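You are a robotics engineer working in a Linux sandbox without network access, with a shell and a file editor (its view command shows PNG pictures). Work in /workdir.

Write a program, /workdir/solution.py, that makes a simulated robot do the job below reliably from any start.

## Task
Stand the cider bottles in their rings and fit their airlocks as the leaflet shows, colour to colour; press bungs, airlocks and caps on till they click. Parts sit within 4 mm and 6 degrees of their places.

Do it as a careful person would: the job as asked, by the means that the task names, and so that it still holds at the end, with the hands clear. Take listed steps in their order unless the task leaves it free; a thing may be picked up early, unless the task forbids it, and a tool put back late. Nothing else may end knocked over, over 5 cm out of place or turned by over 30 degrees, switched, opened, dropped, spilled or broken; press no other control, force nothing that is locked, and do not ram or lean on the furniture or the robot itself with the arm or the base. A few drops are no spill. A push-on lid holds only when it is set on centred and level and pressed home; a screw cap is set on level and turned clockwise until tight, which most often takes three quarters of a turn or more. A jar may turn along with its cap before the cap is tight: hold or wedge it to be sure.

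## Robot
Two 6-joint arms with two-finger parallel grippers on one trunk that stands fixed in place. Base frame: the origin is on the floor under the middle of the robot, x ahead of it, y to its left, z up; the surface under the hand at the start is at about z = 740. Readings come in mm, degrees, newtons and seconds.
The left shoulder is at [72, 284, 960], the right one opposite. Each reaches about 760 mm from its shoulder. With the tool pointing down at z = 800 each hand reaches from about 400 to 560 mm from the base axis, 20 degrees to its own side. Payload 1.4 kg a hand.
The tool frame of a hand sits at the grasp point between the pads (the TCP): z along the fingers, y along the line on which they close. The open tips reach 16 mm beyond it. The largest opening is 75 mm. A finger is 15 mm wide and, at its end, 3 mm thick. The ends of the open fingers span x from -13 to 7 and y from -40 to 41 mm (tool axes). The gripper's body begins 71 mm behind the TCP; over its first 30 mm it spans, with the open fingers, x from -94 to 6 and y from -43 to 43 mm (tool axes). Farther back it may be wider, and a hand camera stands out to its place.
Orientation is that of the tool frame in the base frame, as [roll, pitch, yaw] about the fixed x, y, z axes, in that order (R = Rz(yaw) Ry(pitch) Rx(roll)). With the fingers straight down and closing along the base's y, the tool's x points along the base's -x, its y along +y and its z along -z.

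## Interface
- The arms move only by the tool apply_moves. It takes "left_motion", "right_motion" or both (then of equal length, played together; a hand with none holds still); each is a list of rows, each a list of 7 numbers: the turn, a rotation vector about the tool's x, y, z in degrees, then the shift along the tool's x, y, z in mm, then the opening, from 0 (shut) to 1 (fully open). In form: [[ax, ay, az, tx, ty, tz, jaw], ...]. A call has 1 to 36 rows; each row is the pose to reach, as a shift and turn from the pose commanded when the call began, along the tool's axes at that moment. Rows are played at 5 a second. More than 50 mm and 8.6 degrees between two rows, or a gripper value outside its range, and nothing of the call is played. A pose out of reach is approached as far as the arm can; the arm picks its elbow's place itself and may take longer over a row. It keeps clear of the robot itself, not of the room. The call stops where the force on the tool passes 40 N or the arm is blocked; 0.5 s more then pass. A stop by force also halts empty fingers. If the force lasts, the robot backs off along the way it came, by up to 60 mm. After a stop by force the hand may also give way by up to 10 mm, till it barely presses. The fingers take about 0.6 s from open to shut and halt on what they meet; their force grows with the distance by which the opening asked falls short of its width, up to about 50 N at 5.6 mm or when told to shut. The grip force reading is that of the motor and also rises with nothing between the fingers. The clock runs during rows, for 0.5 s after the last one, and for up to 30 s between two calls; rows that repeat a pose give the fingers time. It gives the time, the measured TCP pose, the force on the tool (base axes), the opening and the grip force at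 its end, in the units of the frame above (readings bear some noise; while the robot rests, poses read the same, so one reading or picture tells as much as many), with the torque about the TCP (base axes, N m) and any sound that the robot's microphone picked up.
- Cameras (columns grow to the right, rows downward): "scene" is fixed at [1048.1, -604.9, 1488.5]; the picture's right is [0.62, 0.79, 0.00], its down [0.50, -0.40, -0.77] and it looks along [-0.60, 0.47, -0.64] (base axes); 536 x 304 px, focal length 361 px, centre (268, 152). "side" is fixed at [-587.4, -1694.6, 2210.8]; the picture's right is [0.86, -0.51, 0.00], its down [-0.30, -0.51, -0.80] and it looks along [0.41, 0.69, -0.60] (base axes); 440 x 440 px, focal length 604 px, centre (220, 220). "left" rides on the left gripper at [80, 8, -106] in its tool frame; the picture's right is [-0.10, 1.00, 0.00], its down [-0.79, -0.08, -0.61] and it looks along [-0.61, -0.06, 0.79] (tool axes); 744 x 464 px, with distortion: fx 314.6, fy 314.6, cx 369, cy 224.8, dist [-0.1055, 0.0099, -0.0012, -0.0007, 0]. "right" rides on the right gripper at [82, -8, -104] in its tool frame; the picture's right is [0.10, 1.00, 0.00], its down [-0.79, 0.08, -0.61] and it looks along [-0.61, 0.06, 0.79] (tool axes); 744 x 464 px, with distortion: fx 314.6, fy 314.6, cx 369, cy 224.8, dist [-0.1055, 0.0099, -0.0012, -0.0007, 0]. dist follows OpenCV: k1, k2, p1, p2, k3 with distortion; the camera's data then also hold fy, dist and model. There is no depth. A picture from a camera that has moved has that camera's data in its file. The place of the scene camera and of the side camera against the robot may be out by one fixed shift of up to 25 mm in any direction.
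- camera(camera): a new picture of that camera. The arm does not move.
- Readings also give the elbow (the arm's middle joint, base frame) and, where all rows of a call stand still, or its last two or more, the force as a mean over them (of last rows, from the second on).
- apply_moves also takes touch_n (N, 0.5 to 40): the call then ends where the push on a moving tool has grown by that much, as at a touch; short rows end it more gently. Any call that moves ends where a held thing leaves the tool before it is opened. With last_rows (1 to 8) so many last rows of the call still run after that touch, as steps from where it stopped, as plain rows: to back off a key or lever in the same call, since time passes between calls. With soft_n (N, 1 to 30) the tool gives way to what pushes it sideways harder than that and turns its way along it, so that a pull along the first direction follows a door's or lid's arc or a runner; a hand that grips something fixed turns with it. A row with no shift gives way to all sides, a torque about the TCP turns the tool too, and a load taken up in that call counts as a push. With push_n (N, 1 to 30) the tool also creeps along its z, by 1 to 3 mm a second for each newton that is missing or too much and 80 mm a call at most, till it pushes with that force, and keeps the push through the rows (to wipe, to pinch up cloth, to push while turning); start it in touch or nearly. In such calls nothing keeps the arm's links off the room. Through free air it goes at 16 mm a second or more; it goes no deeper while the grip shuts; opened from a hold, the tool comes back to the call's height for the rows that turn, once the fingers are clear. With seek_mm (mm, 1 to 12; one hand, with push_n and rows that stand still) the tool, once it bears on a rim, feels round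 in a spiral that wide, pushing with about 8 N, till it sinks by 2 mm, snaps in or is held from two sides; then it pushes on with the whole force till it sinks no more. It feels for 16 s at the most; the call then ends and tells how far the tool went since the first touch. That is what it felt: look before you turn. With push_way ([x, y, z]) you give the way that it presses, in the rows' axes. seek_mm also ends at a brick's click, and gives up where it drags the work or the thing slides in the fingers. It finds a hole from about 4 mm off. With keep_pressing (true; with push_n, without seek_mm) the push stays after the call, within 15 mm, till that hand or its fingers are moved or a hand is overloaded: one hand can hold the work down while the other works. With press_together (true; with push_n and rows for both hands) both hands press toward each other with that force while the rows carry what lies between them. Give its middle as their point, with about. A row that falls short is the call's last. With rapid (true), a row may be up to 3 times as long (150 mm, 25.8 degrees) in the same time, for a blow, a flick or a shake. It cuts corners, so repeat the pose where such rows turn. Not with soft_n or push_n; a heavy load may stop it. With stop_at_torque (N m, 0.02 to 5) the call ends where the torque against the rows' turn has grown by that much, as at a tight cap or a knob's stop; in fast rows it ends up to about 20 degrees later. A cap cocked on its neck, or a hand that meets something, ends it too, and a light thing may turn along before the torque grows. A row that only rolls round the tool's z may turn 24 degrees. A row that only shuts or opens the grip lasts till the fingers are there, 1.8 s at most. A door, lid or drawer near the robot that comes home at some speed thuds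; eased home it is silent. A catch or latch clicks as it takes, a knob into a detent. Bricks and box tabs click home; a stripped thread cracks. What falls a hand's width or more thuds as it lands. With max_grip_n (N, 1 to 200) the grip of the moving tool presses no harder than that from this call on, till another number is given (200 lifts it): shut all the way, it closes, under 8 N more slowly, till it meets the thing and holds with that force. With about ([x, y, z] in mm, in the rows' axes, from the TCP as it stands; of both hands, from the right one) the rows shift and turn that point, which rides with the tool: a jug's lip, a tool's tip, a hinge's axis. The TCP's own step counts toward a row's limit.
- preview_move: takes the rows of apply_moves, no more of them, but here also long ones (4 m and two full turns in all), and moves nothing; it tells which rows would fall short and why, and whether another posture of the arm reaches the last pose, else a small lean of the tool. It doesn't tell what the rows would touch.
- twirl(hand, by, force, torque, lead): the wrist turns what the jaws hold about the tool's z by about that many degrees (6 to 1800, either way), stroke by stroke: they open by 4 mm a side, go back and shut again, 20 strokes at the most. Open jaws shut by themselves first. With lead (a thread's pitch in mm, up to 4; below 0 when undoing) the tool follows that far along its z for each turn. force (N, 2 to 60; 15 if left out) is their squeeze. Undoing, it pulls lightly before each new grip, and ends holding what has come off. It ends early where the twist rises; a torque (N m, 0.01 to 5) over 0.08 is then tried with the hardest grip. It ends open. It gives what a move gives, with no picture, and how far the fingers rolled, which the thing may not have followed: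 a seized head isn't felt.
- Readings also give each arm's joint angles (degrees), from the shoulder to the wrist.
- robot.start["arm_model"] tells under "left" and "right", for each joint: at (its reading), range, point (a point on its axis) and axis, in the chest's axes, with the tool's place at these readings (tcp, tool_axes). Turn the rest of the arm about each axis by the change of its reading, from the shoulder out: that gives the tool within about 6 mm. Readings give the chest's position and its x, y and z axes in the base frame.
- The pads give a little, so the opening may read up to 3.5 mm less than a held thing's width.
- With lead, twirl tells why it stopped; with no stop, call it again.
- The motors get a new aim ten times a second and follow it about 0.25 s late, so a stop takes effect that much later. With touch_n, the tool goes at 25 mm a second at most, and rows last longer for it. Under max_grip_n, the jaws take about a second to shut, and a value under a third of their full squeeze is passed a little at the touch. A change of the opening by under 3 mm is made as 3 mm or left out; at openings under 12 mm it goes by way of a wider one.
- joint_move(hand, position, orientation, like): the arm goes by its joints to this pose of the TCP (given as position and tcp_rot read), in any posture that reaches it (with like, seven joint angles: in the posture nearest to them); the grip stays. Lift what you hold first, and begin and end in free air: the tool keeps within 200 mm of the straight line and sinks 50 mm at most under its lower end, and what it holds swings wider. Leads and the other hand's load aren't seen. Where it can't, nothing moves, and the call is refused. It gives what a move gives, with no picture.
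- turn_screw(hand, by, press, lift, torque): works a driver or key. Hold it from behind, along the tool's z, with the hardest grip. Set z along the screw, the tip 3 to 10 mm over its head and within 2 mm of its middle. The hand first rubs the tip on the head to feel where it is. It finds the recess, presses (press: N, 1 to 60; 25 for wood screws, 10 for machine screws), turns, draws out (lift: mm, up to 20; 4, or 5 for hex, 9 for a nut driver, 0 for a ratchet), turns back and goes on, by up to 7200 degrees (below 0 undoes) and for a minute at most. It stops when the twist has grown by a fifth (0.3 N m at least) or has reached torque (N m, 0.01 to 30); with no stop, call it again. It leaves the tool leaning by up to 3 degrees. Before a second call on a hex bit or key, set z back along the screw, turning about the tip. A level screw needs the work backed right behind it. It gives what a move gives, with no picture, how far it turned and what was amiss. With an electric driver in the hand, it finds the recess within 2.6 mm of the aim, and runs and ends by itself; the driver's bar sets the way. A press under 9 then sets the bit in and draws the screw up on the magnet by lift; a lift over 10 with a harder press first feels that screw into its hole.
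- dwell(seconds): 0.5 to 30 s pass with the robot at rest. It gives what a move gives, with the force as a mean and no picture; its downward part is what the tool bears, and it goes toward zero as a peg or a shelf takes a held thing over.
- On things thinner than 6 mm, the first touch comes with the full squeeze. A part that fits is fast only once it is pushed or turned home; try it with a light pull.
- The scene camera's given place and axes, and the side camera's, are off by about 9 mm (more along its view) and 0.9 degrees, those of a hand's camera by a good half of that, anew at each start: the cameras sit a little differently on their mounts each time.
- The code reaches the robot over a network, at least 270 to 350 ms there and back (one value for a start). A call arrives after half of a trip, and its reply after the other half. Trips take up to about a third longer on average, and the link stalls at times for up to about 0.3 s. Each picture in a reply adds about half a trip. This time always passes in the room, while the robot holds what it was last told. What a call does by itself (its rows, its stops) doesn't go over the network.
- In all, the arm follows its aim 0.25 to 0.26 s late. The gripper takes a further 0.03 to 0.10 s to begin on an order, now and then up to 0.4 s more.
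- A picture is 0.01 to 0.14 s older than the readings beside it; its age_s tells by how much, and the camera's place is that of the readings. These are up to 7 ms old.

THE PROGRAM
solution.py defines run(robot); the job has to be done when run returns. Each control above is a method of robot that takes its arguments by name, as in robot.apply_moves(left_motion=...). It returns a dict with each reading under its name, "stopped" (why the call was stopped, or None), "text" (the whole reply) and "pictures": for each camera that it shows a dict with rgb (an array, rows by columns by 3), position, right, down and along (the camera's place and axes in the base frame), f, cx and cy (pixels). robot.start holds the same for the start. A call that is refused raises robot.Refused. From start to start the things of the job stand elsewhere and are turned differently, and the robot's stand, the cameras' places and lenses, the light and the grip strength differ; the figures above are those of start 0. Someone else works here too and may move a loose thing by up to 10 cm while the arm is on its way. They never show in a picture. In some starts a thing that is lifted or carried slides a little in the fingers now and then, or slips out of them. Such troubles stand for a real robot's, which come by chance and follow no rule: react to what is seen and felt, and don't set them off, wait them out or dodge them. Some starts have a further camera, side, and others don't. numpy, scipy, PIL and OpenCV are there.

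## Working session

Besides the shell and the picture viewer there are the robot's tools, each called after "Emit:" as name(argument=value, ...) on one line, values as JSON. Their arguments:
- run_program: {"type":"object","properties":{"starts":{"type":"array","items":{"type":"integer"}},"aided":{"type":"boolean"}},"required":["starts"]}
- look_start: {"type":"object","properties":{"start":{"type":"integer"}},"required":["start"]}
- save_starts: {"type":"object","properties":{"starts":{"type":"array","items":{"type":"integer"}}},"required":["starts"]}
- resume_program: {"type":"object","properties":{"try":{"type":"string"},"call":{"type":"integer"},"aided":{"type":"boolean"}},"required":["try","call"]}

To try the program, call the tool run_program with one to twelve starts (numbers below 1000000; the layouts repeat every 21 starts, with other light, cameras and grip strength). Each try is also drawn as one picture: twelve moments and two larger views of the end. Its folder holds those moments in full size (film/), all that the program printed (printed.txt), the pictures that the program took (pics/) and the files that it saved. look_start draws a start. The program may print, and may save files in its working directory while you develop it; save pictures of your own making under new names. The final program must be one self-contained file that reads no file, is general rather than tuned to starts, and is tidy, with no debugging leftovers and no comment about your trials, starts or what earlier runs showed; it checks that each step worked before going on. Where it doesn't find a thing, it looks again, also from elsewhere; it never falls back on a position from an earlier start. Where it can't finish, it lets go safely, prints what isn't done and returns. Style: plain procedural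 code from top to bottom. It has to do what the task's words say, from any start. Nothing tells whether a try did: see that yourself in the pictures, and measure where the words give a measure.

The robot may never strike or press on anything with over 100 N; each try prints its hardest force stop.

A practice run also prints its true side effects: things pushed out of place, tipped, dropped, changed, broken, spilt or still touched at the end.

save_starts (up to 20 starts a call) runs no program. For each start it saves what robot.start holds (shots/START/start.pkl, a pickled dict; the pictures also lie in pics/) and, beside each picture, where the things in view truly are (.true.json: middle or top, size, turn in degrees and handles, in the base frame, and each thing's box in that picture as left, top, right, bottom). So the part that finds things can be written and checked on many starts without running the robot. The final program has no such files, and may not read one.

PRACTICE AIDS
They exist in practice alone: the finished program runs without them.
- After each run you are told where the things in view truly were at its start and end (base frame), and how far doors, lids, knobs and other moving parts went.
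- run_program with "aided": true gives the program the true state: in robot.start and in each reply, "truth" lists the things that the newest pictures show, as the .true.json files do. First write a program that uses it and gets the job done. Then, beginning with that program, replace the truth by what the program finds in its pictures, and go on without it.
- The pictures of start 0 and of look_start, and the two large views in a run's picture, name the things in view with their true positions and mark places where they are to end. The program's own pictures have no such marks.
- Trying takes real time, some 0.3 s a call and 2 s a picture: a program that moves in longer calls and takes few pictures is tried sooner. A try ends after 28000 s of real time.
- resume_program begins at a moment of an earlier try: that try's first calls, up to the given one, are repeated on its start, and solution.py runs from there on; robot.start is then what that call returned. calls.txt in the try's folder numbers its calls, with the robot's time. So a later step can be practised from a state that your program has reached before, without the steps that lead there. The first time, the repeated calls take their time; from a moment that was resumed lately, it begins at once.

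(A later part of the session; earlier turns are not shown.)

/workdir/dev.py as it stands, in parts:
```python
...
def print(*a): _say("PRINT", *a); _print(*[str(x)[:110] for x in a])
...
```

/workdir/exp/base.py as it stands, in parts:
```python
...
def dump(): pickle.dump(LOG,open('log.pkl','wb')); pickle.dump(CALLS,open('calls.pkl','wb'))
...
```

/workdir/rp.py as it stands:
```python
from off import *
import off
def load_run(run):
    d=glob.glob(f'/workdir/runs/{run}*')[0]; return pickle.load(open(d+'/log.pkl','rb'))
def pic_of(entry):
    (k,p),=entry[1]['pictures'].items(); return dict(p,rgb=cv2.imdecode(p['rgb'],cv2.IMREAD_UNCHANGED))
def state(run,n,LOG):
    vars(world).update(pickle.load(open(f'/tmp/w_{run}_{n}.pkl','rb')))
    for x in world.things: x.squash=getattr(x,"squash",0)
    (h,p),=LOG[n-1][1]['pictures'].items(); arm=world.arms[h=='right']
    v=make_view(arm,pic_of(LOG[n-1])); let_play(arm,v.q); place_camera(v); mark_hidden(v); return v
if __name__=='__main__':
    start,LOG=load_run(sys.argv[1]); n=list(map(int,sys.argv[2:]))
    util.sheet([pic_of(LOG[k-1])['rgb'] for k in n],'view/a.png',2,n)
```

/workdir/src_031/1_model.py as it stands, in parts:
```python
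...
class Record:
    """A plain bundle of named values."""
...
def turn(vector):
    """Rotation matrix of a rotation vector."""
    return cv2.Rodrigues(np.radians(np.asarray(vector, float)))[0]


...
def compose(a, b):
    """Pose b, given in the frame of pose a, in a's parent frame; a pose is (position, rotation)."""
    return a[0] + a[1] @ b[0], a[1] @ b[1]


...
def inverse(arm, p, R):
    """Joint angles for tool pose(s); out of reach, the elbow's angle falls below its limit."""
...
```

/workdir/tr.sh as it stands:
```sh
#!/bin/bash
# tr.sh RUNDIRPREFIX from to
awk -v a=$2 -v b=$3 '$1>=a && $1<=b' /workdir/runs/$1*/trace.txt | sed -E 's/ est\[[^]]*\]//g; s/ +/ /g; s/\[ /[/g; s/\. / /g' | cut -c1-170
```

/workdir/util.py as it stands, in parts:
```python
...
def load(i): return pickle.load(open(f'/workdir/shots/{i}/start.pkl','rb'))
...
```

```bash
cd /workdir; ./tr.sh 031_start258 37 70 | head -60; cat > /tmp/j.py <<'E'
import pickle,sys,numpy as np
np.set_printoptions(suppress=True,linewidth=200,precision=1)
run,a,b,hand=sys.argv[1],int(sys.argv[2]),int(sys.argv[3]),sys.argv[4]
s,L=pickle.load(open(f'/workdir/runs/{run}/log.pkl','rb'))
for i in range(a,b):
    k,r=L[i]
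    if 'camera' in k: print(i,'cam'); continue
    m=k.get(hand+'_motion')
    print(i+1,r['t'],len(m) if m else None,np.array(m[-1]) if m else '', '|',r[hand+'_position'],r[hand+'_tcp_rot'],r[hand+'_joint angles'],r[hand+'_contact_force'],r[hand+'_ft_torque'],(r['stopped'] or '')[:30])
E
cp /tmp/j.py j.py; python j.py 031_start258 36 52 right
```

```text
 37 78.1 locate rin-r 0.87 
 37 78.1 locate rin-g 0.87 
 37 78.1 locate rin-b 0.95 
 37 78.1 locate bot-r 0.94 t1 err[-3.7 -1.8 0.6] t0
 37 78.1 locate bot-g 0.91 t0 err[-1.5 -0.1 0.8] t0
 37 78.1 locate bot-b 0.95 t1 err[-3.3 0.8 0.6] t0
 37 78.1 locate air-r 0.74 t91 err[0.5 2.2 -0 ] t90
 37 78.1 locate air-g 0.91 t91 err[3.4 2.1 -0 ] t90
 37 78.1 locate air-b 0.71 t94 err[0.9 4.2 0.4] t90
 37 78.1 locate rac-y 1.0 t0 err[1.9 3.1 -0.3] t0
 37 78.1 locate flo-w 0.96 t0 err[-2.1 3 0 ] t0
 37 78.1 locate flo-w 1.0 t0 err[-1.5 2.4 0 ] t0
 37 78.1 locate flo-w 0.96 t0 err[-1 1.5 0.2] t0
 37 78.1 pick flo-w [25 46 0 0 33 22 0.]
 39 97.7 look flo-w[1.00 n80 s1.7] t0 err[-0.3 2.7 -0.1] t0
 41 100.5 look flo-w[0.91 n82 s4.1] t0 err[0.2 7.1 -0.2] t0
 43 106.1 HEARD/STOP None stopped in row 1 (right hand): the force on the tool passed its limit at 76 N (the readings are from after the stop); the commanded pose is now 
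 43 106.1 PRINT white float: stopped in row 1 (right hand): the force on the tool passed its limit at 76 N (the readings are from after the stop); the commanded pose is n
 43 106.1 recover 
 44 107.5 HEARD/STOP None stopped in row 3 (right hand): the force on the tool passed its limit at 40 N (the readings are from after the stop); the commanded pose is now 
 44 107.5 PRINT drawing back: stopped in row 3 (right hand): the force on the tool passed its limit at 40 N (the readings are from after the stop); the commanded pose is 
 44 107.5 pick flo-w [35 48 0 0 33 22 0.]
 45 112.9 PRINT white float: the arm is off its course
 45 112.9 recover 
 46 115.0 pick flo-w [25 48 0 0 33 22 0.]
 47 117.7 PRINT white float: the arm is off its course
 47 117.7 recover 
 47 117.7 pick flo-w [35 48 0 0 33 22 0.]
 49 120.0 locate flo-w 1.0 t0 err[4.3 12 -0.5] t0
 49 120.0 look flo-w[1.00 n74 s1.7] t0 err[6.8 13 -0.2] t0
 49 120.0 PRINT white float: something is in the way
 49 120.0 recover 
 49 120.0 pick bot-b [2 40 0 0 132 34 0.]
 50 129.6 HEARD/STOP None stopped in row 31 (right hand): the arm was blocked; the commanded pose is now the measured one
 50 129.6 PRINT blue bottle: stopped in row 31 (right hand): the arm was blocked; the commanded pose is now the measured one
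 50 129.6 recover 
 50 129.6 pick bot-b [2 42 0 0 132 34 0.]
 51 130.9 PRINT blue bottle: out of reach
 51 130.9 recover 
 51 130.9 pick bot-g [-7 36 0 0 132 34 0.]
 52 132.6 PRINT green bottle: out of reach
 52 132.6 recover 
 52 132.6 pick bot-g [-7 36 0 0 132 34 0.]
 53 134.3 PRINT green bottle: out of reach
 53 134.3 recover 
 53 134.3 pick bot-r [51 36 0 0 132 34 0.]
 54 136.0 PRINT red bottle: out of reach
 54 136.0 recover 
 54 136.0 pick bot-r [61 38 0 0 132 34 0.]
 55 137.7 PRINT red bottle: out of reach
 55 137.7 recover 
 55 137.7 pick bot-b [2 44 0 0 132 34 0.]
 56 138.9 PRINT blue bottle: out of reach
 56 138.9 recover 
 56 138.9 pick bot-b [22 42 0 0 132 34 0.]
 57 140.4 PRINT blue bottle: out of reach
 57 140.4 recover 
 57 140.4 pick bot-g [-17 32 0 0 132 34 0.]
 58 142.2 PRINT green bottle: out of reach
 58 142.2 recover 
36 cam
38 97.7 17 [-33.3 -20.1 -42.6 -17.9 250.9 224.8   0.6] | [655.0, -15.2, 859.4] [-177.2, 51.3, -154.5] [26.4, 61.3, 0.0, 52.2, 15.3, 93.5, 0.6] [-2.7, -1.6, -0.5] [-0.01, -0.02, 0.02] 
38 cam
40 100.5 6 [-0.  -0.1  0.3 18.9  1.9 43.7  0.6] | [675.8, -5.3, 818.7] [-177.2, 51.6, -154.5] [26.4, 72.8, 0.0, 39.2, 16.4, 93.5, 0.5] [-4.8, -1.7, 0.8] [0.01, -0.06, 0.01] 
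40 cam
42 103.3 6 [-0.1  0.1 -0.   8.2  1.  20.1  0.6] | [684.7, -1.7, 799.7] [-177.2, 51.5, -154.5] [26.3, 80.3, 0.0, 28.3, 20.0, 93.4, 0.5] [-4.7, -3.1, 1.4] [0.04, -0.03, -0.03] 
43 106.1 1 [-0.2  0.4 -0.   1.7  0.3  0.7  0.6] | [656.6, -16.2, 723.9] [163.2, 39.0, -171.1] [22.8, 92.8, 0.0, 14.6, 31.2, 82.2, 10.9] [-7.9, -8.2, 30.7] [-2.11, 4.01, 0.7] stopped in row 1 (right hand):
44 107.5 4 [  0.    0.   -0.  -11.4   3.1 -27.3   0.6] | [622.5, -31.8, 677.5] [166.1, 30.3, -169.3] [22.7, 99.8, 0.0, 7.1, 40.9, 82.3, 10.5] [3.3, 1.3, -6.6] [0.05, 0.02, -0.01] stopped in row 3 (right hand):
45 112.9 5 [  0.    0.    0.  -13.4   9.8 -60.7   0.6] | [624.3, -32.8, 748.6] [166.3, 30.6, -168.8] [22.6, 95.0, 0.0, 0.7, 51.9, 82.3, 9.9] [-0.6, 0.0, -0.1] [0.03, 0.01, 0.01] 
46 115.0 6 [  0.    0.   -0.   -9.2   2.7 -28.4   0.6] | [636.6, -25.7, 768.1] [164.6, 34.2, -169.3] [22.6, 93.8, 0.0, 0.3, 49.6, 81.5, 9.9] [-4.0, -2.7, 18.8] [-0.41, 0.07, -0.06] 
47 117.7 8 [  7.3 -17.3 -13.  -71.4  23.5 -54.7   0.6] | [641.9, -22.1, 858.7] [-178.8, 40.8, -156.9] [26.2, 83.8, 0.0, 1.3, 54.2, 93.2, 2.4] [2.4, 1.1, 0.5] [-0.02, 0.01, -0.02] 
48 120.0 6 [ -7.2 -12.1  -9.  -15.1  -4.7  16.3   0.6] | [664.6, -15.6, 873.5] [-175.9, 47.2, -145.5] [24.9, 84.0, 0.0, 1.0, 47.8, 87.0, -6.5] [-1.5, -0.6, 0.4] [-0.02, 0.05, -0.04] 
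48 cam
50 129.6 31 [  43.1   15.7   52.5  224.5 -175.1 -578.     0.6] | [421.5, -679.0, 959.7] [162.4, 24.9, 139.3] [-52.4, 69.3, 0.0, 1.3, 88.4, 67.8, -11.4] [-0.6, -0.4, -0.1] [0.0, -0.01, -0.03] stopped in row 31 (right hand)
51 130.9 16 [  17.4   -7.    -6.2  180.   135.1 -219.     0.6] | [422.6, -679.8, 961.0] [162.4, 25.1, 139.3] [-52.3, 68.2, 0.0, 3.4, 87.2, 67.8, -11.4] [0.1, -1.9, 2.1] [-0.06, -0.03, 0.02] 
52 132.6 16 [  17.4   -6.8   -6.1  180.9  135.  -219.1    0.6] | [422.5, -678.7, 959.3] [162.3, 24.7, 139.3] [-52.2, 68.1, 0.0, 3.9, 87.1, 67.8, -11.4] [-0.3, 0.5, -1.0] [-0.01, 0.0, 0.0] 
```

View /workdir/runs/031_start258/film.png

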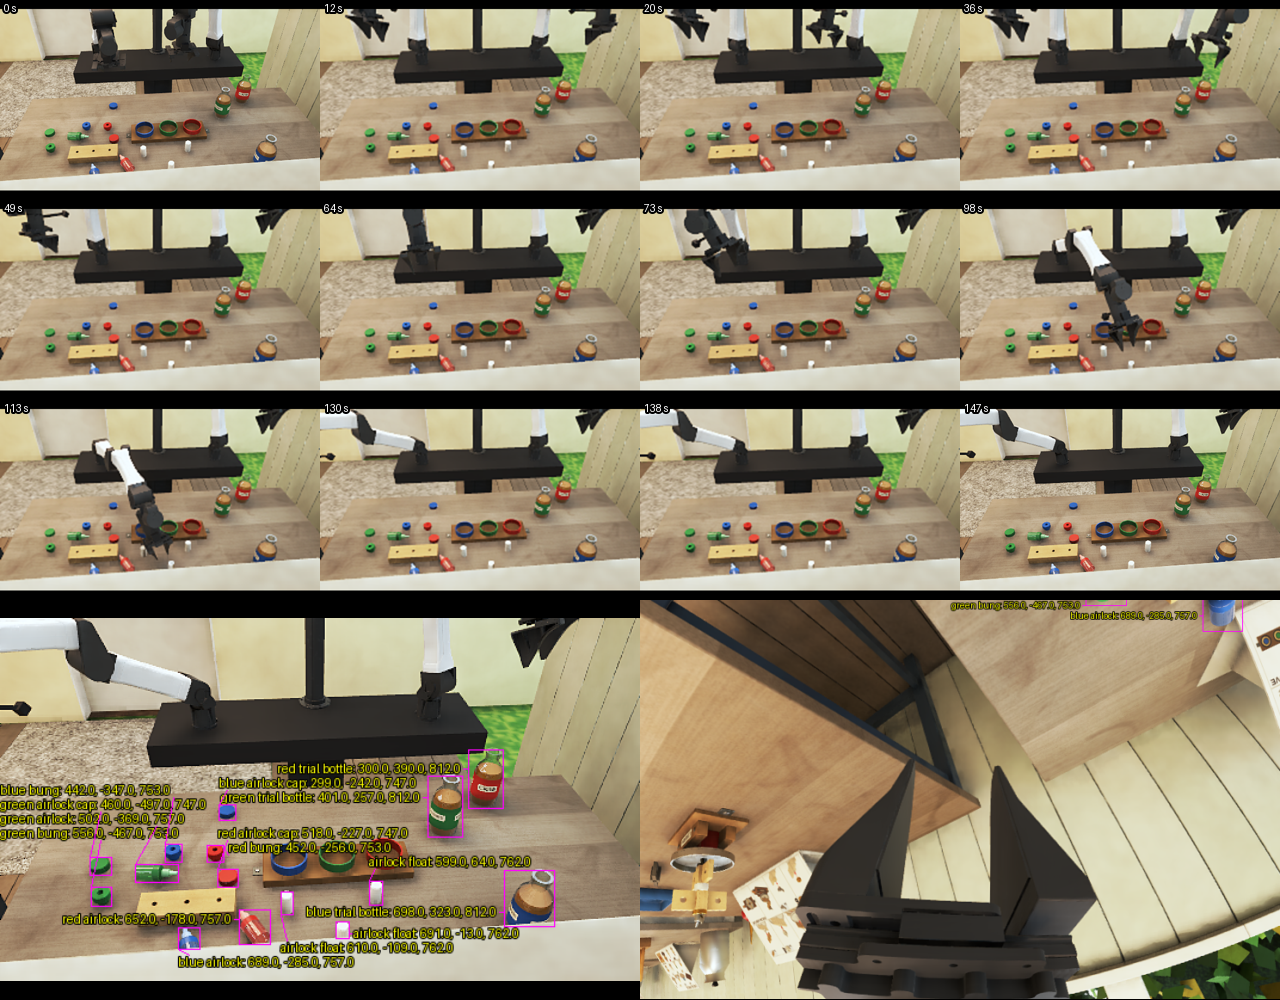

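```bash
cd /workdir; python - <<'E'
import pickle,numpy as np
np.set_printoptions(suppress=True,linewidth=200,precision=2)
s,L=pickle.load(open('runs/031_start258/log.pkl','rb'))
for i in (41,42,43,44,45,49,50):
    print(i+1,L[i][1]['text'][:420].replace('\n',' | '))
print({k:[(j['at'],j['range']) for j in v['joints']] if 'joints' in v else v.keys() for k,v in s['arm_model'].items()})
E
cat replay.py; cat t46.py
```

```text
42 t: 103.3 | left_position: [267.6, 444.0, 1102.0] | left_tcp_rot: [179.4, 28.4, -145.0] | left_contact_force: [0.4, -0.7, 0.0] | left_mean force: [0.12, -0.01, 0.11] | left_ft_torque: [0.04, -0.03, 0.03] | left_gripper_width: 75.0 | left_finger_force: 0.1 | left_joint angles: [-34.2, -14.3, 0.0, 90.1, 75.9, 91.0, 0.8] | left_elbow: [21.9, 274.1, 1216.0] | right_position: [684.7, -1.7, 799.7] | right_tcp_rot: [-177.2, 51.5, -154.5] | right_co
43 t: 106.1 | left_position: [267.4, 444.3, 1102.0] | left_tcp_rot: [179.4, 28.4, -145.0] | left_contact_force: [-0.8, -0.1, -0.9] | left_ft_torque: [0.0, -0.02, 0.01] | left_gripper_width: 75.0 | left_finger_force: 0.0 | left_joint angles: [-34.2, -14.3, 0.0, 90.1, 75.9, 91.0, 0.7] | left_elbow: [22.9, 273.9, 1216.1] | right_position: [656.6, -16.2, 723.9] | right_tcp_rot: [163.2, 39.0, -171.1] | right_contact_force: [-7.9, -8.2, 30.7] | righ
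44 t: 107.5 | left_position: [267.4, 444.4, 1102.1] | left_tcp_rot: [179.4, 28.4, -145.0] | left_contact_force: [0.2, -0.4, -0.8] | left_ft_torque: [-0.01, -0.01, 0.02] | left_gripper_width: 75.0 | left_finger_force: 0.0 | left_joint angles: [-34.2, -14.3, 0.0, 90.1, 75.9, 91.0, 0.7] | left_elbow: [22.0, 274.3, 1215.9] | right_position: [622.5, -31.8, 677.5] | right_tcp_rot: [166.1, 30.3, -169.3] | right_contact_force: [3.3, 1.3, -6.6] | right
45 t: 112.9 | left_position: [267.4, 444.4, 1102.1] | left_tcp_rot: [179.4, 28.4, -145.0] | left_contact_force: [-0.3, -0.3, 0.4] | left_ft_torque: [0.02, -0.01, 0.01] | left_gripper_width: 75.0 | left_finger_force: 0.1 | left_joint angles: [-34.2, -14.3, 0.0, 90.1, 75.9, 91.0, 0.7] | left_elbow: [23.0, 273.9, 1216.1] | right_position: [624.3, -32.8, 748.6] | right_tcp_rot: [166.3, 30.6, -168.8] | right_contact_force: [-0.6, 0.0, -0.1] | right
46 t: 115.0 | left_position: [267.4, 444.4, 1102.1] | left_tcp_rot: [179.4, 28.4, -145.0] | left_contact_force: [0.6, -0.6, 0.9] | left_mean force: [-0.08, -0.46, -0.06] | left_ft_torque: [0.01, 0.03, 0.0] | left_gripper_width: 75.0 | left_finger_force: 0.1 | left_joint angles: [-34.2, -14.3, 0.0, 90.1, 75.9, 91.0, 0.7] | left_elbow: [23.0, 273.9, 1216.1] | right_position: [636.6, -25.7, 768.1] | right_tcp_rot: [164.6, 34.2, -169.3] | right_co
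50 t: 129.6 | left_position: [267.6, 444.4, 1102.0] | left_tcp_rot: [179.4, 28.4, -145.0] | left_contact_force: [-0.3, -0.3, -0.5] | left_ft_torque: [0.01, -0.01, 0.01] | left_gripper_width: 75.0 | left_finger_force: 0.1 | left_joint angles: [-34.2, -14.3, 0.0, 90.1, 75.9, 91.0, 0.7] | left_elbow: [23.0, 273.9, 1216.1] | right_position: [421.5, -679.0, 959.7] | right_tcp_rot: [162.4, 24.9, 139.3] | right_contact_force: [-0.6, -0.4, -0.1] | rig
51 t: 130.9 | left_position: [267.6, 444.4, 1102.0] | left_tcp_rot: [179.4, 28.4, -145.0] | left_contact_force: [0.1, 0.6, -0.2] | left_ft_torque: [-0.01, 0.0, 0.0] | left_gripper_width: 75.0 | left_finger_force: 0.2 | left_joint angles: [-34.2, -14.3, 0.0, 90.1, 75.9, 91.0, 0.7] | left_elbow: [23.1, 274.9, 1216.2] | right_position: [422.6, -679.8, 961.0] | right_tcp_rot: [162.4, 25.1, 139.3] | right_contact_force: [0.1, -1.9, 2.1] | right_ft_
{'left': dict_keys(['at', 'range', 'point', 'axis', 'slides', 'tcp', 'tool_axes']), 'right': dict_keys(['at', 'range', 'point', 'axis', 'slides', 'tcp', 'tool_axes'])}
"""python replay.py RUN n1 n2 ... : replays a run's own program on its log; pickles the world just before calls n (1-based) are answered"""
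import sys,glob,pickle,cv2,os,copy
d=glob.glob(f'/workdir/runs/{sys.argv[1]}*')[0]; stops=sorted(map(int,sys.argv[2:]))
start,LOG=pickle.load(open(d+'/log.pkl','rb'))
src=open(d+'/solution.py').read()
G={'__name__':'__main__'}; exec(compile(src,'sol','exec'),G); Record=G['Record']; G['_print']=lambda *a:None
class Done(BaseException): pass
class Rb:
    class Refused(Exception): pass
    n=0
    def call(s,**kw):
        s.n+=1
        if s.n in stops:
            w=G['world']; pickle.dump({k:v for k,v in vars(w).items() if k not in('robot','reply')},open(f'/tmp/w_{sys.argv[1]}_{s.n}.pkl','wb'))
            if s.n==stops[-1]: raise Done
        if s.n>len(LOG): print('past end'); raise Done
        k,r=LOG[s.n-1]
        if set(k)!=set(kw): print('diverged',s.n); raise Done
        return dict(r,pictures={h:dict(p,rgb=cv2.imdecode(p['rgb'],cv2.IMREAD_UNCHANGED)) for h,p in r['pictures'].items()})
    camera=apply_moves=call
rb=Rb(); rb.start=start; os.chdir('/tmp')
try: G['run'](rb)
except Done: pass
from rp import *
run,h=sys.argv[1],sys.argv[2]; start,LOG=load_run(run)
def rd(r): 
    a,b,c=r[h+'_tcp_rot']; return np.array(r[h+'_position'],float),turn(Z*c)@turn(Y*b)@turn(X*a)
C=rd(start); res=[]
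for n,(k,r) in enumerate(LOG,1):
    if h+'_motion' in k:
        row=k[h+'_motion'][-1]; C=compose(C,(np.array(row[3:6]),turn(row[:3])))
        if r['stopped']:
            C=rd(r); print(n,r['stopped'][:300]); res.append(None)
        else: res.append(np.r_[rd(r)[0]-C[0],angles(rd(r)[1]@C[1].T)])
seg=[]
for x in res+[None]:
    if x is None:
        if seg: print(len(seg),np.median(seg,0).round(1),'first10',np.median(seg[:10],0).round(1))
        seg=[]
    else: seg.append(x)
```

```bash
cd /workdir; python - <<'E'
import pickle,numpy as np,glob,os
np.set_printoptions(suppress=True,linewidth=200,precision=1)
G={}; exec(open('src/1_model.py').read(),G); globals().update(G)
s,L=pickle.load(open('runs/031_start258/log.pkl','rb'))
print(s['arm_model']['right']['range'])
print(L[42][1]['text'][-700:])
print(L[50][1]['text'][-500:])
h='right'; arm=Record(base=np.array([60,-300,960.]))
def rd(r):
    a,b,c=r[h+'_tcp_rot']; return np.array(r[h+'_position'],float),turn(Z*c)@turn(Y*b)@turn(X*a)
C=rd(s)
for n,(k,r) in enumerate(L[:52],1):
    if h+'_motion' in k:
        row=k[h+'_motion'][-1]; C=compose(C,(np.array(row[3:6]),turn(row[:3])))
        if n>30: print(n,'cmd q',inverse(arm,*C),'read q',inverse(arm,*rd(r)),r[h+'_joint angles'])
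        if r['stopped']: C=rd(r)
E
```

```text
[[-148.0, 173.0], [-88.0, 118.0], [0.0, 0.0], [2.0, 175.0], [-88.0, 88.0], [2.0, 178.0], [-118.0, 118.0]]
ow: [22.9, 273.9, 1216.1]
right_position: [656.6, -16.2, 723.9]
right_tcp_rot: [163.2, 39.0, -171.1]
right_contact_force: [-7.9, -8.2, 30.7]
right_ft_torque: [-2.11, 4.01, 0.7]
right_gripper_width: 42.0
right_finger_force: 0.0
right_joint angles: [22.8, 92.8, 0.0, 14.6, 31.2, 82.2, 10.9]
right_elbow: [322.0, -189.8, 947.0]
right joints allow a turn about the tool's z of: [110.0, -130.0]
chest position: [-0.5, 0.0, 959.9]
chest axes: [[1.0, 0.0, 0.0004], [0.0, 1.0, -0.0001], [-0.0004, 0.0001, 1.0]]
stops so far: 1, the hardest at 76 N
stopped in row 1 (right hand): the force on the tool passed its limit at 76 N (the readings are from after the stop); the commanded pose is now the measured one
_gripper_width: 42.0
right_finger_force: 0.0
right_joint angles: [-52.3, 68.2, 0.0, 3.4, 87.2, 67.8, -11.4]
right_elbow: [222.0, -510.0, 1058.0]
right hand out of reach, approached as far as the arm can: row 1 (row 1: joint 3, 4 at its end (1 is at the shoulder); short by 4.0 mm and 0.0 degrees)
right joints allow a turn about the tool's z of: [30.0, 0.0]
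chest position: [-0.2, 0.0, 959.9]
chest axes: [[1.0, 0.0, 0.0], [0.0, 1.0, -0.0001], [0.0, 0.0001, 1.0]]
stops so far: 3, the hardest at 76 N
32 cmd q [-22.   18.1  65.5  71.    0.2  -0. ] read q [-22.1  18.2  65.5  71.   -0.1  -0.3] [-22.1, 18.2, 0.0, 65.6, 70.9, 89.9, -0.2]
34 cmd q [ -5.7  14.4  75.2  72.1 -24.5 -51.8] read q [ -5.6  14.5  74.8  72.4 -24.2 -51.5] [-5.6, 14.5, 0.0, 74.8, 72.4, 65.9, -51.5]
36 cmd q [25.2 14.1 75.4 71.9 23.8 51.4] read q [25.3 14.  75.3 71.9 23.7 51.5] [25.3, 14.0, 0.0, 75.3, 71.9, 113.7, 51.5]
38 cmd q [26.3 61.7 51.5 16.   3.2  0.2] read q [26.4 61.2 52.4 15.1  3.5  0.6] [26.4, 61.3, 0.0, 52.2, 15.3, 93.5, 0.6]
40 cmd q [26.3 73.4 38.1 17.5  3.2  0.5] read q [26.4 72.8 39.  16.6  3.5  0.6] [26.4, 72.8, 0.0, 39.2, 16.4, 93.5, 0.5]
42 cmd q [26.3 82.6 23.7 22.8  3.1  0.5] read q [26.3 80.5 27.8 20.2  3.4  0.5] [26.3, 80.3, 0.0, 28.3, 20.0, 93.4, 0.5]
43 cmd q [26.2 83.8 21.3 24.5  2.8  0.5] read q [22.8 93.2 13.8 31.7 -7.8 10.8] [22.8, 92.8, 0.0, 14.6, 31.2, 82.2, 10.9]
44 cmd q [22.5 79.2 36.  23.5 -8.  10.6] read q [22.7 93.4 20.2 34.2 -7.6 10.5] [22.7, 99.8, 0.0, 7.1, 40.9, 82.3, 10.5]
45 cmd q [22.6 72.7 48.8 26.3 -7.7 10.4] read q [22.6 82.2 27.  38.4 -7.7  9.9] [22.6, 95.0, 0.0, 0.7, 51.9, 82.3, 9.9]
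46 cmd q [22.3 67.3 52.9 27.6 -7.8 10.1] read q [22.6 80.8 26.8 36.1 -8.5  9.9] [22.6, 93.8, 0.0, 0.3, 49.6, 81.5, 9.9]
47 cmd q [26.3 54.7 64.9 11.7  3.8  0.7] read q [26.2 71.7 26.  41.6  3.2  2.3] [26.2, 83.8, 0.0, 1.3, 54.2, 93.2, 2.4]
48 cmd q [23.9 54.4 73.6 -8.1 -6.3 -9.5] read q [24.9 71.4 26.7 34.6 -3.  -6.5] [24.9, 84.0, 0.0, 1.0, 47.8, 87.0, -6.5]
50 cmd q [-61.7 -21.5 131.9  36.1 -24.8 -18.6] read q [-52.3  57.2  26.2  75.6 -22.2 -11.4] [-52.4, 69.3, 0.0, 1.3, 88.4, 67.8, -11.4]
51 cmd q [-36.9 -17.5  91.7  73.1   1.6  -1.7] read q [-52.3  58.1  24.1  76.6 -22.2 -11.4] [-52.3, 68.2, 0.0, 3.4, 87.2, 67.8, -11.4]
52 cmd q [ 78.4  11.9  47.2 158.6  25.6 121.7] read q [-52.3  58.3  24.   76.9 -22.2 -11.3] [-52.2, 68.1, 0.0, 3.9, 87.1, 67.8, -11.4]
```

```bash
cd /workdir; cat > elb.py <<'E'
import pickle,numpy as np,glob,os,sys
from multiprocessing import Pool
np.set_printoptions(suppress=True,linewidth=200,precision=1)
G={}; exec(open('src/1_model.py').read(),G); globals().update(G)
def one(d):
    try: s,L=pickle.load(open(d+'/log.pkl','rb'))
    except Exception: return []
    out=[]
    for h,side in (('right',-1),('left',1)):
        arm=Record(base=np.array([60,side*300,960.]))
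        def rd(r):
            a,b,c=r[h+'_tcp_rot']; return np.array(r[h+'_position'],float),turn(Z*c)@turn(Y*b)@turn(X*a)
        C=rd(s); t=0
        for n,(k,r) in enumerate(L,1):
            if h+'_motion' in k:
                rows=k[h+'_motion']; Cs=[compose(C,(np.array(row[3:6]),turn(row[:3]))) for row in rows]; C=Cs[-1]
                qs=np.array([inverse(arm,*c) for c in Cs])
                if qs[:,2].min()<24.5: out.append((os.path.basename(d),n,h[0],len(rows),round(r['t']-t,1),qs[:,2].min().round(1),qs[-1,2].round(1),r[h+'_joint angles'][3],r[h+'_joint angles'][1],(rd(r)[0]-C[0]).round(1),'OOR' if 'out of reach' in r['text'] else '', (r['stopped'] or '')[:40]))
                if r['stopped']: C=rd(r)
            t=r.get('t',t)
    return out
if __name__=='__main__':
    ds=sorted(d for p in sys.argv[1:] for d in glob.glob(f'runs/{p}*') if os.path.isdir(d))
    with Pool(3) as P: res=[x for o in P.map(one,ds) for x in o]
    pickle.dump(res,open('/tmp/elb.pkl','wb')); print(len(ds),len(res))
E
ls runs | cut -c1-3 | uniq -c | tr '\n' ' '; time python elb.py 01 02 03; python - <<'E'
import pickle
res=pickle.load(open('/tmp/elb.pkl','rb'))
low=[r for r in res if r[5]<22.5 and r[0]>='018']
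print(len(low),len({r[0] for r in low}))
for r in low[:70]: print(*r)
E
```

```text
      1 003       1 004       4 005       1 006       1 007       1 008       1 009       1 010       1 011       1 012       1 013       1 014      10 016       1 017      10 018      10 019       1 020       1 021       1 022       6 023       2 024       8 025       1 026       7 027      12 028       4 029       8 030       8 031 95 68
43 17
022_start21 461 r 4 2.3 22.1 22.1 21.6 84.0 [1.1 0.5 1.5]  
022_start21 467 r 7 2.2 21.3 21.3 19.3 81.1 [1.  0.4 2.1]  
023_start23 104 l 8 2.5 21.3 21.3 15.8 70.8 [-10.9  -3.9 -16.5]  
023_start26 395 r 7 2.3 21.3 21.3 24.1 76.6 [-0.8 -0.6 -0.3]  
025_start128 96 l 8 2.4 21.3 21.3 19.6 68.7 [-8.  -3.7 -9.7]  
025_start132 53 r 4 2.3 21.3 21.3 22.2 82.9 [ 5.2  1.6 14.9]  
025_start132 54 r 1 1.2 21.3 21.3 27.3 81.5 [ 6.4  0.4 13.5]  stopped in row 1 (right hand): the force
025_start132 87 l 23 6.1 21.5 81.3 81.9 25.3 [ -9.2   5.8 -12.9]  
025_start137 238 r 5 1.8 21.3 21.3 22.8 53.0 [-0.5 -0.1 -3.1]  
028_start212 93 l 10 3.7 21.4 21.4 23.5 66.8 [-0.4  0.3 -4.4]  stopped in row 7 (left hand): the held t
028_start222 46 l 9 3.5 21.9 21.9 22.6 77.9 [-0.1 -0.9  0.7]  
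028_start222 48 l 6 5.7 21.3 23.9 21.9 75.0 [ 0.4  0.2 -0.3]  
028_start229 596 l 1 1.2 21.9 21.9 25.8 84.6 [-0.9  1.  -0.1]  
028_start229 597 l 1 1.2 21.3 21.3 24.6 84.9 [-0.1  0.1  1.8]  
028_start229 598 l 3 3.1 21.3 21.3 23.6 85.5 [ 0.1 -0.4  2. ]  
028_start229 599 l 9 2.9 21.3 21.3 24.9 81.1 [0.1 0.5 0.4]  
030_start212 96 l 10 2.9 21.3 21.3 18.5 69.5 [ -8.9  -3.4 -13.6]  
030_start212 244 l 16 4.2 21.5 21.5 24.5 66.4 [ 0.3  0.6 -0.6]  
030_start222 140 r 6 2.8 21.5 21.5 21.6 88.9 [-1.4  0.2 -2.3]  
030_start222 141 r 1 1.1 21.3 21.3 18.1 90.1 [2.2 0.3 4. ]  
030_start222 143 r 1 1.3 22.2 22.2 21.9 89.0 [2.3 0.9 1.1]  
030_start222 144 r 1 1.2 22.1 22.1 19.0 89.8 [1.1 0.4 2.3]  
030_start222 145 r 3 3.0 22.1 22.1 19.2 89.7 [0.6 0.1 1.3]  
030_start222 146 r 10 2.9 21.3 23.0 20.0 85.8 [-1.1 -0.1 -3.1]  
030_start224 550 l 9 2.6 21.3 21.3 25.4 74.5 [ 0.   0.7 -0.4]  
030_start250 241 l 17 4.3 21.8 21.8 23.5 58.7 [ 1.3  0.8 -1.1]  
031_start222 174 r 6 2.8 21.8 21.8 22.0 88.4 [-0.2 -0.2  1.1]  
031_start222 175 r 3 2.2 21.8 21.8 24.4 87.3 [ 1.2 -0.3  2.9]  
031_start228 40 r 8 3.2 21.9 21.9 20.5 91.2 [ 0.3 -1.  -1. ]  
031_start228 41 r 20 4.9 21.3 64.7 64.1 71.8 [ 9.3  3.9 15.7]  
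031_start228 224 r 7 2.7 22.4 22.4 21.6 58.9 [-0.3  1.4  0.2]  
031_start253 573 r 6 2.7 21.3 21.3 21.7 48.6 [-1.1 -1.6 -0.1]  
031_start258 43 r 1 2.8 21.3 21.3 14.6 92.8 [-27.4 -14.8 -71.6]  stopped in row 1 (right hand): the force
031_start258 44 r 4 1.4 22.0 36.0 7.1 99.8 [-26.8  -9.5 -74.6]  stopped in row 3 (right hand): the force
031_start258 53 r 16 1.7 13.8 13.8 4.6 67.5 [ 414.5 -786.9 -228.9] OOR 
031_start258 54 r 16 1.7 13.8 13.8 1.6 68.7 [  514.7 -1072.1  -138.9] OOR 
031_start258 55 r 16 1.7 13.8 13.8 4.1 67.5 [  605.5 -1319.8    25.9] OOR 
031_start258 56 r 15 1.2 13.8 13.8 6.1 66.4 [  699.7 -1512.9   252.6] OOR 
031_start258 57 r 15 1.5 13.8 13.8 2.0 68.2 [  808.3 -1630.8   521.1] OOR 
031_start258 58 r 15 1.8 13.8 13.8 3.2 67.4 [  933.5 -1669.4   805.8] OOR 
031_start258 59 r 15 1.5 13.8 13.8 3.7 67.1 [ 1083.6 -1631.9  1074.7] OOR 
031_start258 60 r 15 1.8 13.8 13.8 4.9 66.3 [ 1260.1 -1526.1  1308.7] OOR 
031_start258 61 r 15 1.7 13.8 13.8 3.5 66.5 [ 1464.  -1373.1  1486. ] OOR 
real	0m8.729s
user	0m9.196s
sys	0m2.225s
```

```bash
cd /workdir; grep -n "PRINT" runs/031_start252/trace.txt | head -4 | cut -c1-120; n=$(grep "does not stand" runs/031_start252/trace.txt | head -1 | awk '{print $1}'); ./tr.sh 031_start252 $((n-30)) $((n+22))
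```

```text
49: 94  197.6 PRINT blue bottle: it does not stand in its ring
64:180  424.8 PRINT blue bottle: it has moved
84:213  477.4 PRINT blue bottle: it is not where it was
97:295  692.5 PRINT blue bottle: it is not where it was
 67 142.8 locate air-b 0.97 t93 err[-7.6 3.9 -0.8] t90
 67 142.8 locate flo-w 0.94 t0 err[-13.8 7.5 -0.1] t0
 67 142.8 look bot-b[0.88 n82 s1.2] t1 err[-1 -1.3 0.8] t0
 69 145.8 look bot-b[0.85 n56 s2.0] t1 err[-1.8 -1.4 0.8] t0
 70 148.2 settle miss[0.2 0.5 1.3] trim[0 0 0 0 0 0.]
 71 150.6 set_jaws w33.6 f41.1
 72 152.8 insert left rin-b 
 73 152.8 look bot-b[0.85 n52 s2.3] t1 err[-2.5 -1.2 0.4] t1
 77 166.3 look bot-b[0.89 n47 s0.7] t0 err[-5 1.4 1.2] t0 | rin-b UNSEEN[none]
 79 168.8 look bot-b[0.85 n46 s0.6] t0 err[-5.1 0.7 1 ] t0 | rin-b UNSEEN[none]
 83 174.2 settle miss[0.2 -0.2 0.9] trim[-0 -0.2 0 -0.7 -0 -0.2]
 84 175.4 dip True [-0 1 -4.7]
 86 177.6 look bot-b[0.85 n40 s1.0] t0 err[-4.6 1 0.5] t0 | rin-b UNSEEN[none]
 86 177.6 sink True
 88 181.1 set_jaws w53.8 f0.1
 89 182.9 inspect flo-w 
 93 197.6 look flo-w[1.00 n76 s2.3] t0 err[-5 -3.5 -0.5] t0
 94 197.6 look bot-b UNSEEN[none] t0 err[-5.8 -0.2 0.2] t0
 94 197.6 PRINT blue bottle: it does not stand in its ring
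 94 197.6 recover 
 94 197.6 search bot-b 
 98 207.3 locate bot-b None true[[501.0, -150.0, 832.0]]
100 213.8 locate bot-b None true[[501.0, -150.0, 832.0]]
104 225.0 locate bot-b None true[[501.0, -150.0, 832.0]]
112 249.6 locate bot-b None true[[501.0, -150.0, 832.0]]
```

```bash
cd /workdir; ./tr.sh 031_start252 30 67 | head -30; grep -n "PRINT" runs/031_start253/trace.txt | head -14 | cut -c1-120; n=$(grep "askew$" runs/031_start253/trace.txt | head -1 | awk '{print $1}'); ./tr.sh 031_start253 $((n-26)) $((n+16))
```

```text
 37 75.7 locate rin-r 0.86 
 37 75.7 locate rin-g 0.81 
 37 75.7 locate rin-b 0.9 
 37 75.7 locate bot-r 0.98 t0 err[0.2 -0.2 0.7] t0
 37 75.7 locate bot-g 0.75 t0 err[-4 -3.8 1.4] t0
 37 75.7 locate bot-b 0.81 t0 err[-2.3 -2.8 0.4] t0
 37 75.7 locate air-r 0.67 t92 err[-6.3 2 -0 ] t91
 37 75.7 locate air-g 0.8 t91 err[-3.4 0.2 -1.2] t90
 37 75.7 locate air-b 0.98 t91 err[-4.7 -1.9 0.3] t90
 37 75.7 locate rac-y 1.0 t0 err[-6.9 -0.7 -0.3] t0
 37 75.7 locate flo-w 0.97 t0 err[-7.6 0.7 0.3] t0
 37 75.7 locate flo-w 1.0 t0 err[-3.6 2.8 0.5] t0
 37 75.7 locate flo-w 1.0 t0 err[-6.3 -3.1 0.1] t0
 37 75.7 pick bot-g [24 42 0 0 132 34 0.]
 39 95.6 look bot-g[1.00 n78 s2.4] t1 err[-2.5 -1.5 1.6] t0
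 41 98.3 look bot-g[0.98 n60 s0.9] t1 err[-2.4 -1.4 1.6] t0
 42 100.6 settle miss[-0 -0.2 1.7] trim[0 0 0 0 0 0.]
 43 102.6 set_jaws w33.4 f41.0
 44 105.2 insert right rin-g 
 45 105.2 look bot-g[0.96 n52 s0.7] t1 err[-3 -2.2 0.9] t1
 48 110.9 look bot-g[0.96 n53 s0.5] t1 err[-3.3 0.4 1.6] t1 | rin-g UNSEEN[none]
 50 113.6 look bot-g[0.95 n52 s0.6] t1 err[-2.3 0.3 0.7] t1 | rin-g UNSEEN[none]
 56 120.8 settle miss[-0.3 -0.6 -0.4] trim[-0 -0.1 -0 -0.8 0.1 0 ]
 57 122.0 dip True [0.8 -0.1 -3.4]
 59 124.4 look bot-g[1.00 n54 s0.5] t0 err[-3.2 -0.5 0.2] t1 | rin-g UNSEEN[none]
 59 124.4 sink True
 61 128.0 set_jaws w53.3 f0.1
 63 129.6 look bot-g[0.98 n57 s1.2] t0 err[-3.2 0.1 0.9] t0
 63 129.6 pick bot-b [-19 44 0 0 132 34 0.]
 67 142.8 locate air-b 0.97 t93 err[-7.6 3.9 -0.8] t90
96:177  341.2 PRINT green bung: the fingers missed it
104:186  356.1 PRINT green bung: the fingers missed it
109:190  362.4 PRINT blue bung: it is not where it was
335:572 1072.0 PRINT blue cap: it sits askew
340:575 1077.5 PRINT blue cap: it is not where it was
350:674 1345.7 PRINT blue cap: not found
400:849 1752.8 PRINT blue cap: not found
410:948 2026.4 PRINT blue cap: not found
420:1047 2299.4 PRINT blue cap: not found
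430:1146 2572.4 PRINT blue cap: not found
547 1037.4 look cap-b[0.78 n62 s0.8] t0 err[-1.8 2.4 2.3] t1 | bot-b[0.96 n106 s1.5] t0 err[-1.8 0.9 2.1] t0
549 1041.3 settle miss[-0.4 -0.3 0.5] trim[0 0 0 0 0 0.]
550 1043.3 hook_on True [0.3 1.4 -4.2]
552 1044.8 find_slid None t13 err[-2.7 0.5 1.2] t0
552 1044.8 look cap-b[0.54 n29 s3.5] t13 err[-2.7 0.5 1.2] t0 | bot-b[0.91 n115 s1.3] t0 err[-1.7 1 1.1] t0
553 1047.3 sink False
555 1049.1 find_slid None t1 err[-2.3 1.8 -1.9] t12
555 1049.1 look cap-b[0.66 n53 s0.6] t1 err[-2.3 1.8 -1.9] t12 | bot-b[0.93 n100 s1.9] t0 err[-1.7 0.9 2.1] t0
557 1051.0 find_slid 0.78 t6 err[-1.9 2.1 -0.2] t13
557 1051.0 look cap-b[0.78 n63 s1.8] t6 err[-1.9 2.1 -0.2] t13 | bot-b[0.94 n92 s1.3] t0 err[-1.7 0.9 2.1] t0
559 1053.0 look cap-b[0.78 n63 s0.5] t1 err[-1.7 1.6 -0.3] t19 | bot-b[0.89 n87 s0.7] t0 err[-1.7 1 2.1] t0
564 1060.0 settle miss[-1.7 -1.2 -5.1] trim[-0 -0 0.4 1.4 -0.1 -0.1]
565 1062.0 hook_on True [-0.5 0.2 -5.7]
567 1063.6 look cap-b[0.85 n46 s2.0] t6 err[-2 1.7 0.7] t20 | bot-b[0.84 n92 s4.4] t0 err[-2.5 0 1.1] t1
567 1063.6 sink True
568 1065.8 set_jaws w58.8 f0.0
569 1067.7 press cap-b right 
572 1072.0 look cap-b UNSEEN[0.36 n30 s4.4] t0 err[0.1 4.1 -2.4] t20 | bot-b[0.88 n76 s2.2] t0 err[-0.6 0.9 2.1] t0
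572 1072.0 find_askew True t20 err[-2.1 1.2 2.4] t20
572 1072.0 PRINT blue cap: it sits askew
572 1072.0 recover 
573 1074.7 pick cap-b [35 56 0 0 11 40 0.]
575 1077.5 locate cap-b None true[[498.0, -1.0, 987.0]]
575 1077.5 look cap-b UNSEEN[0.34 n21 s4.3] t20 err[-2.1 1.2 2.4] t20
575 1077.5 PRINT blue cap: it is not where it was
575 1077.5 recover 
575 1077.5 search cap-b 
581 1089.8 locate cap-b None true[[498.0, -1.0, 987.0]]
584 1095.8 locate cap-b None true[[498.0, -1.0, 987.0]]
```

```bash
cd /workdir; cat crop.py; python crop.py 031_start253:547,552,555,557,559,567,572,575; ./tr.sh 031_start253 535 547
```

```text
from rp import *
ims=[];lab=[]
for a in sys.argv[1:]:
    run,ns=a.split(':'); start,LOG=load_run(run)
    for n in map(int,ns.split(',')):
        ims.append(cv2.resize(pic_of(LOG[n-1])['rgb'][70:330,250:490],None,fx=1.3,fy=1.3,interpolation=cv2.INTER_CUBIC)); lab.append(n)
util.sheet(ims,'view/a.png',4,lab)
536 1018.2 look cap-b[1.00 n73 s1.0] t1 err[0.7 0.6 -0.5] t0
538 1020.9 look cap-b[0.99 n75 s1.0] t1 err[1.4 0.7 -0.5] t0
539 1023.1 settle miss[-0.9 -0.1 -0.1] trim[0 0 0 0 0 0.]
540 1025.9 set_jaws w38.9 f13.3
541 1028.2 insert right bot-b 
542 1028.2 look cap-b[0.88 n70 s0.9] t0 err[1.3 1.4 -0.9] t0
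545 1035.1 find_slid None t0 err[-2.1 2 2.5] t1
545 1035.1 look cap-b[0.70 n45 s1.0] t0 err[-2.1 2 2.5] t1 | bot-b[0.96 n119 s1.0] t0 err[-1.8 0.9 2.1] t0
547 1037.4 look cap-b[0.78 n62 s0.8] t0 err[-1.8 2.4 2.3] t1 | bot-b[0.96 n106 s1.5] t0 err[-1.8 0.9 2.1] t0
```

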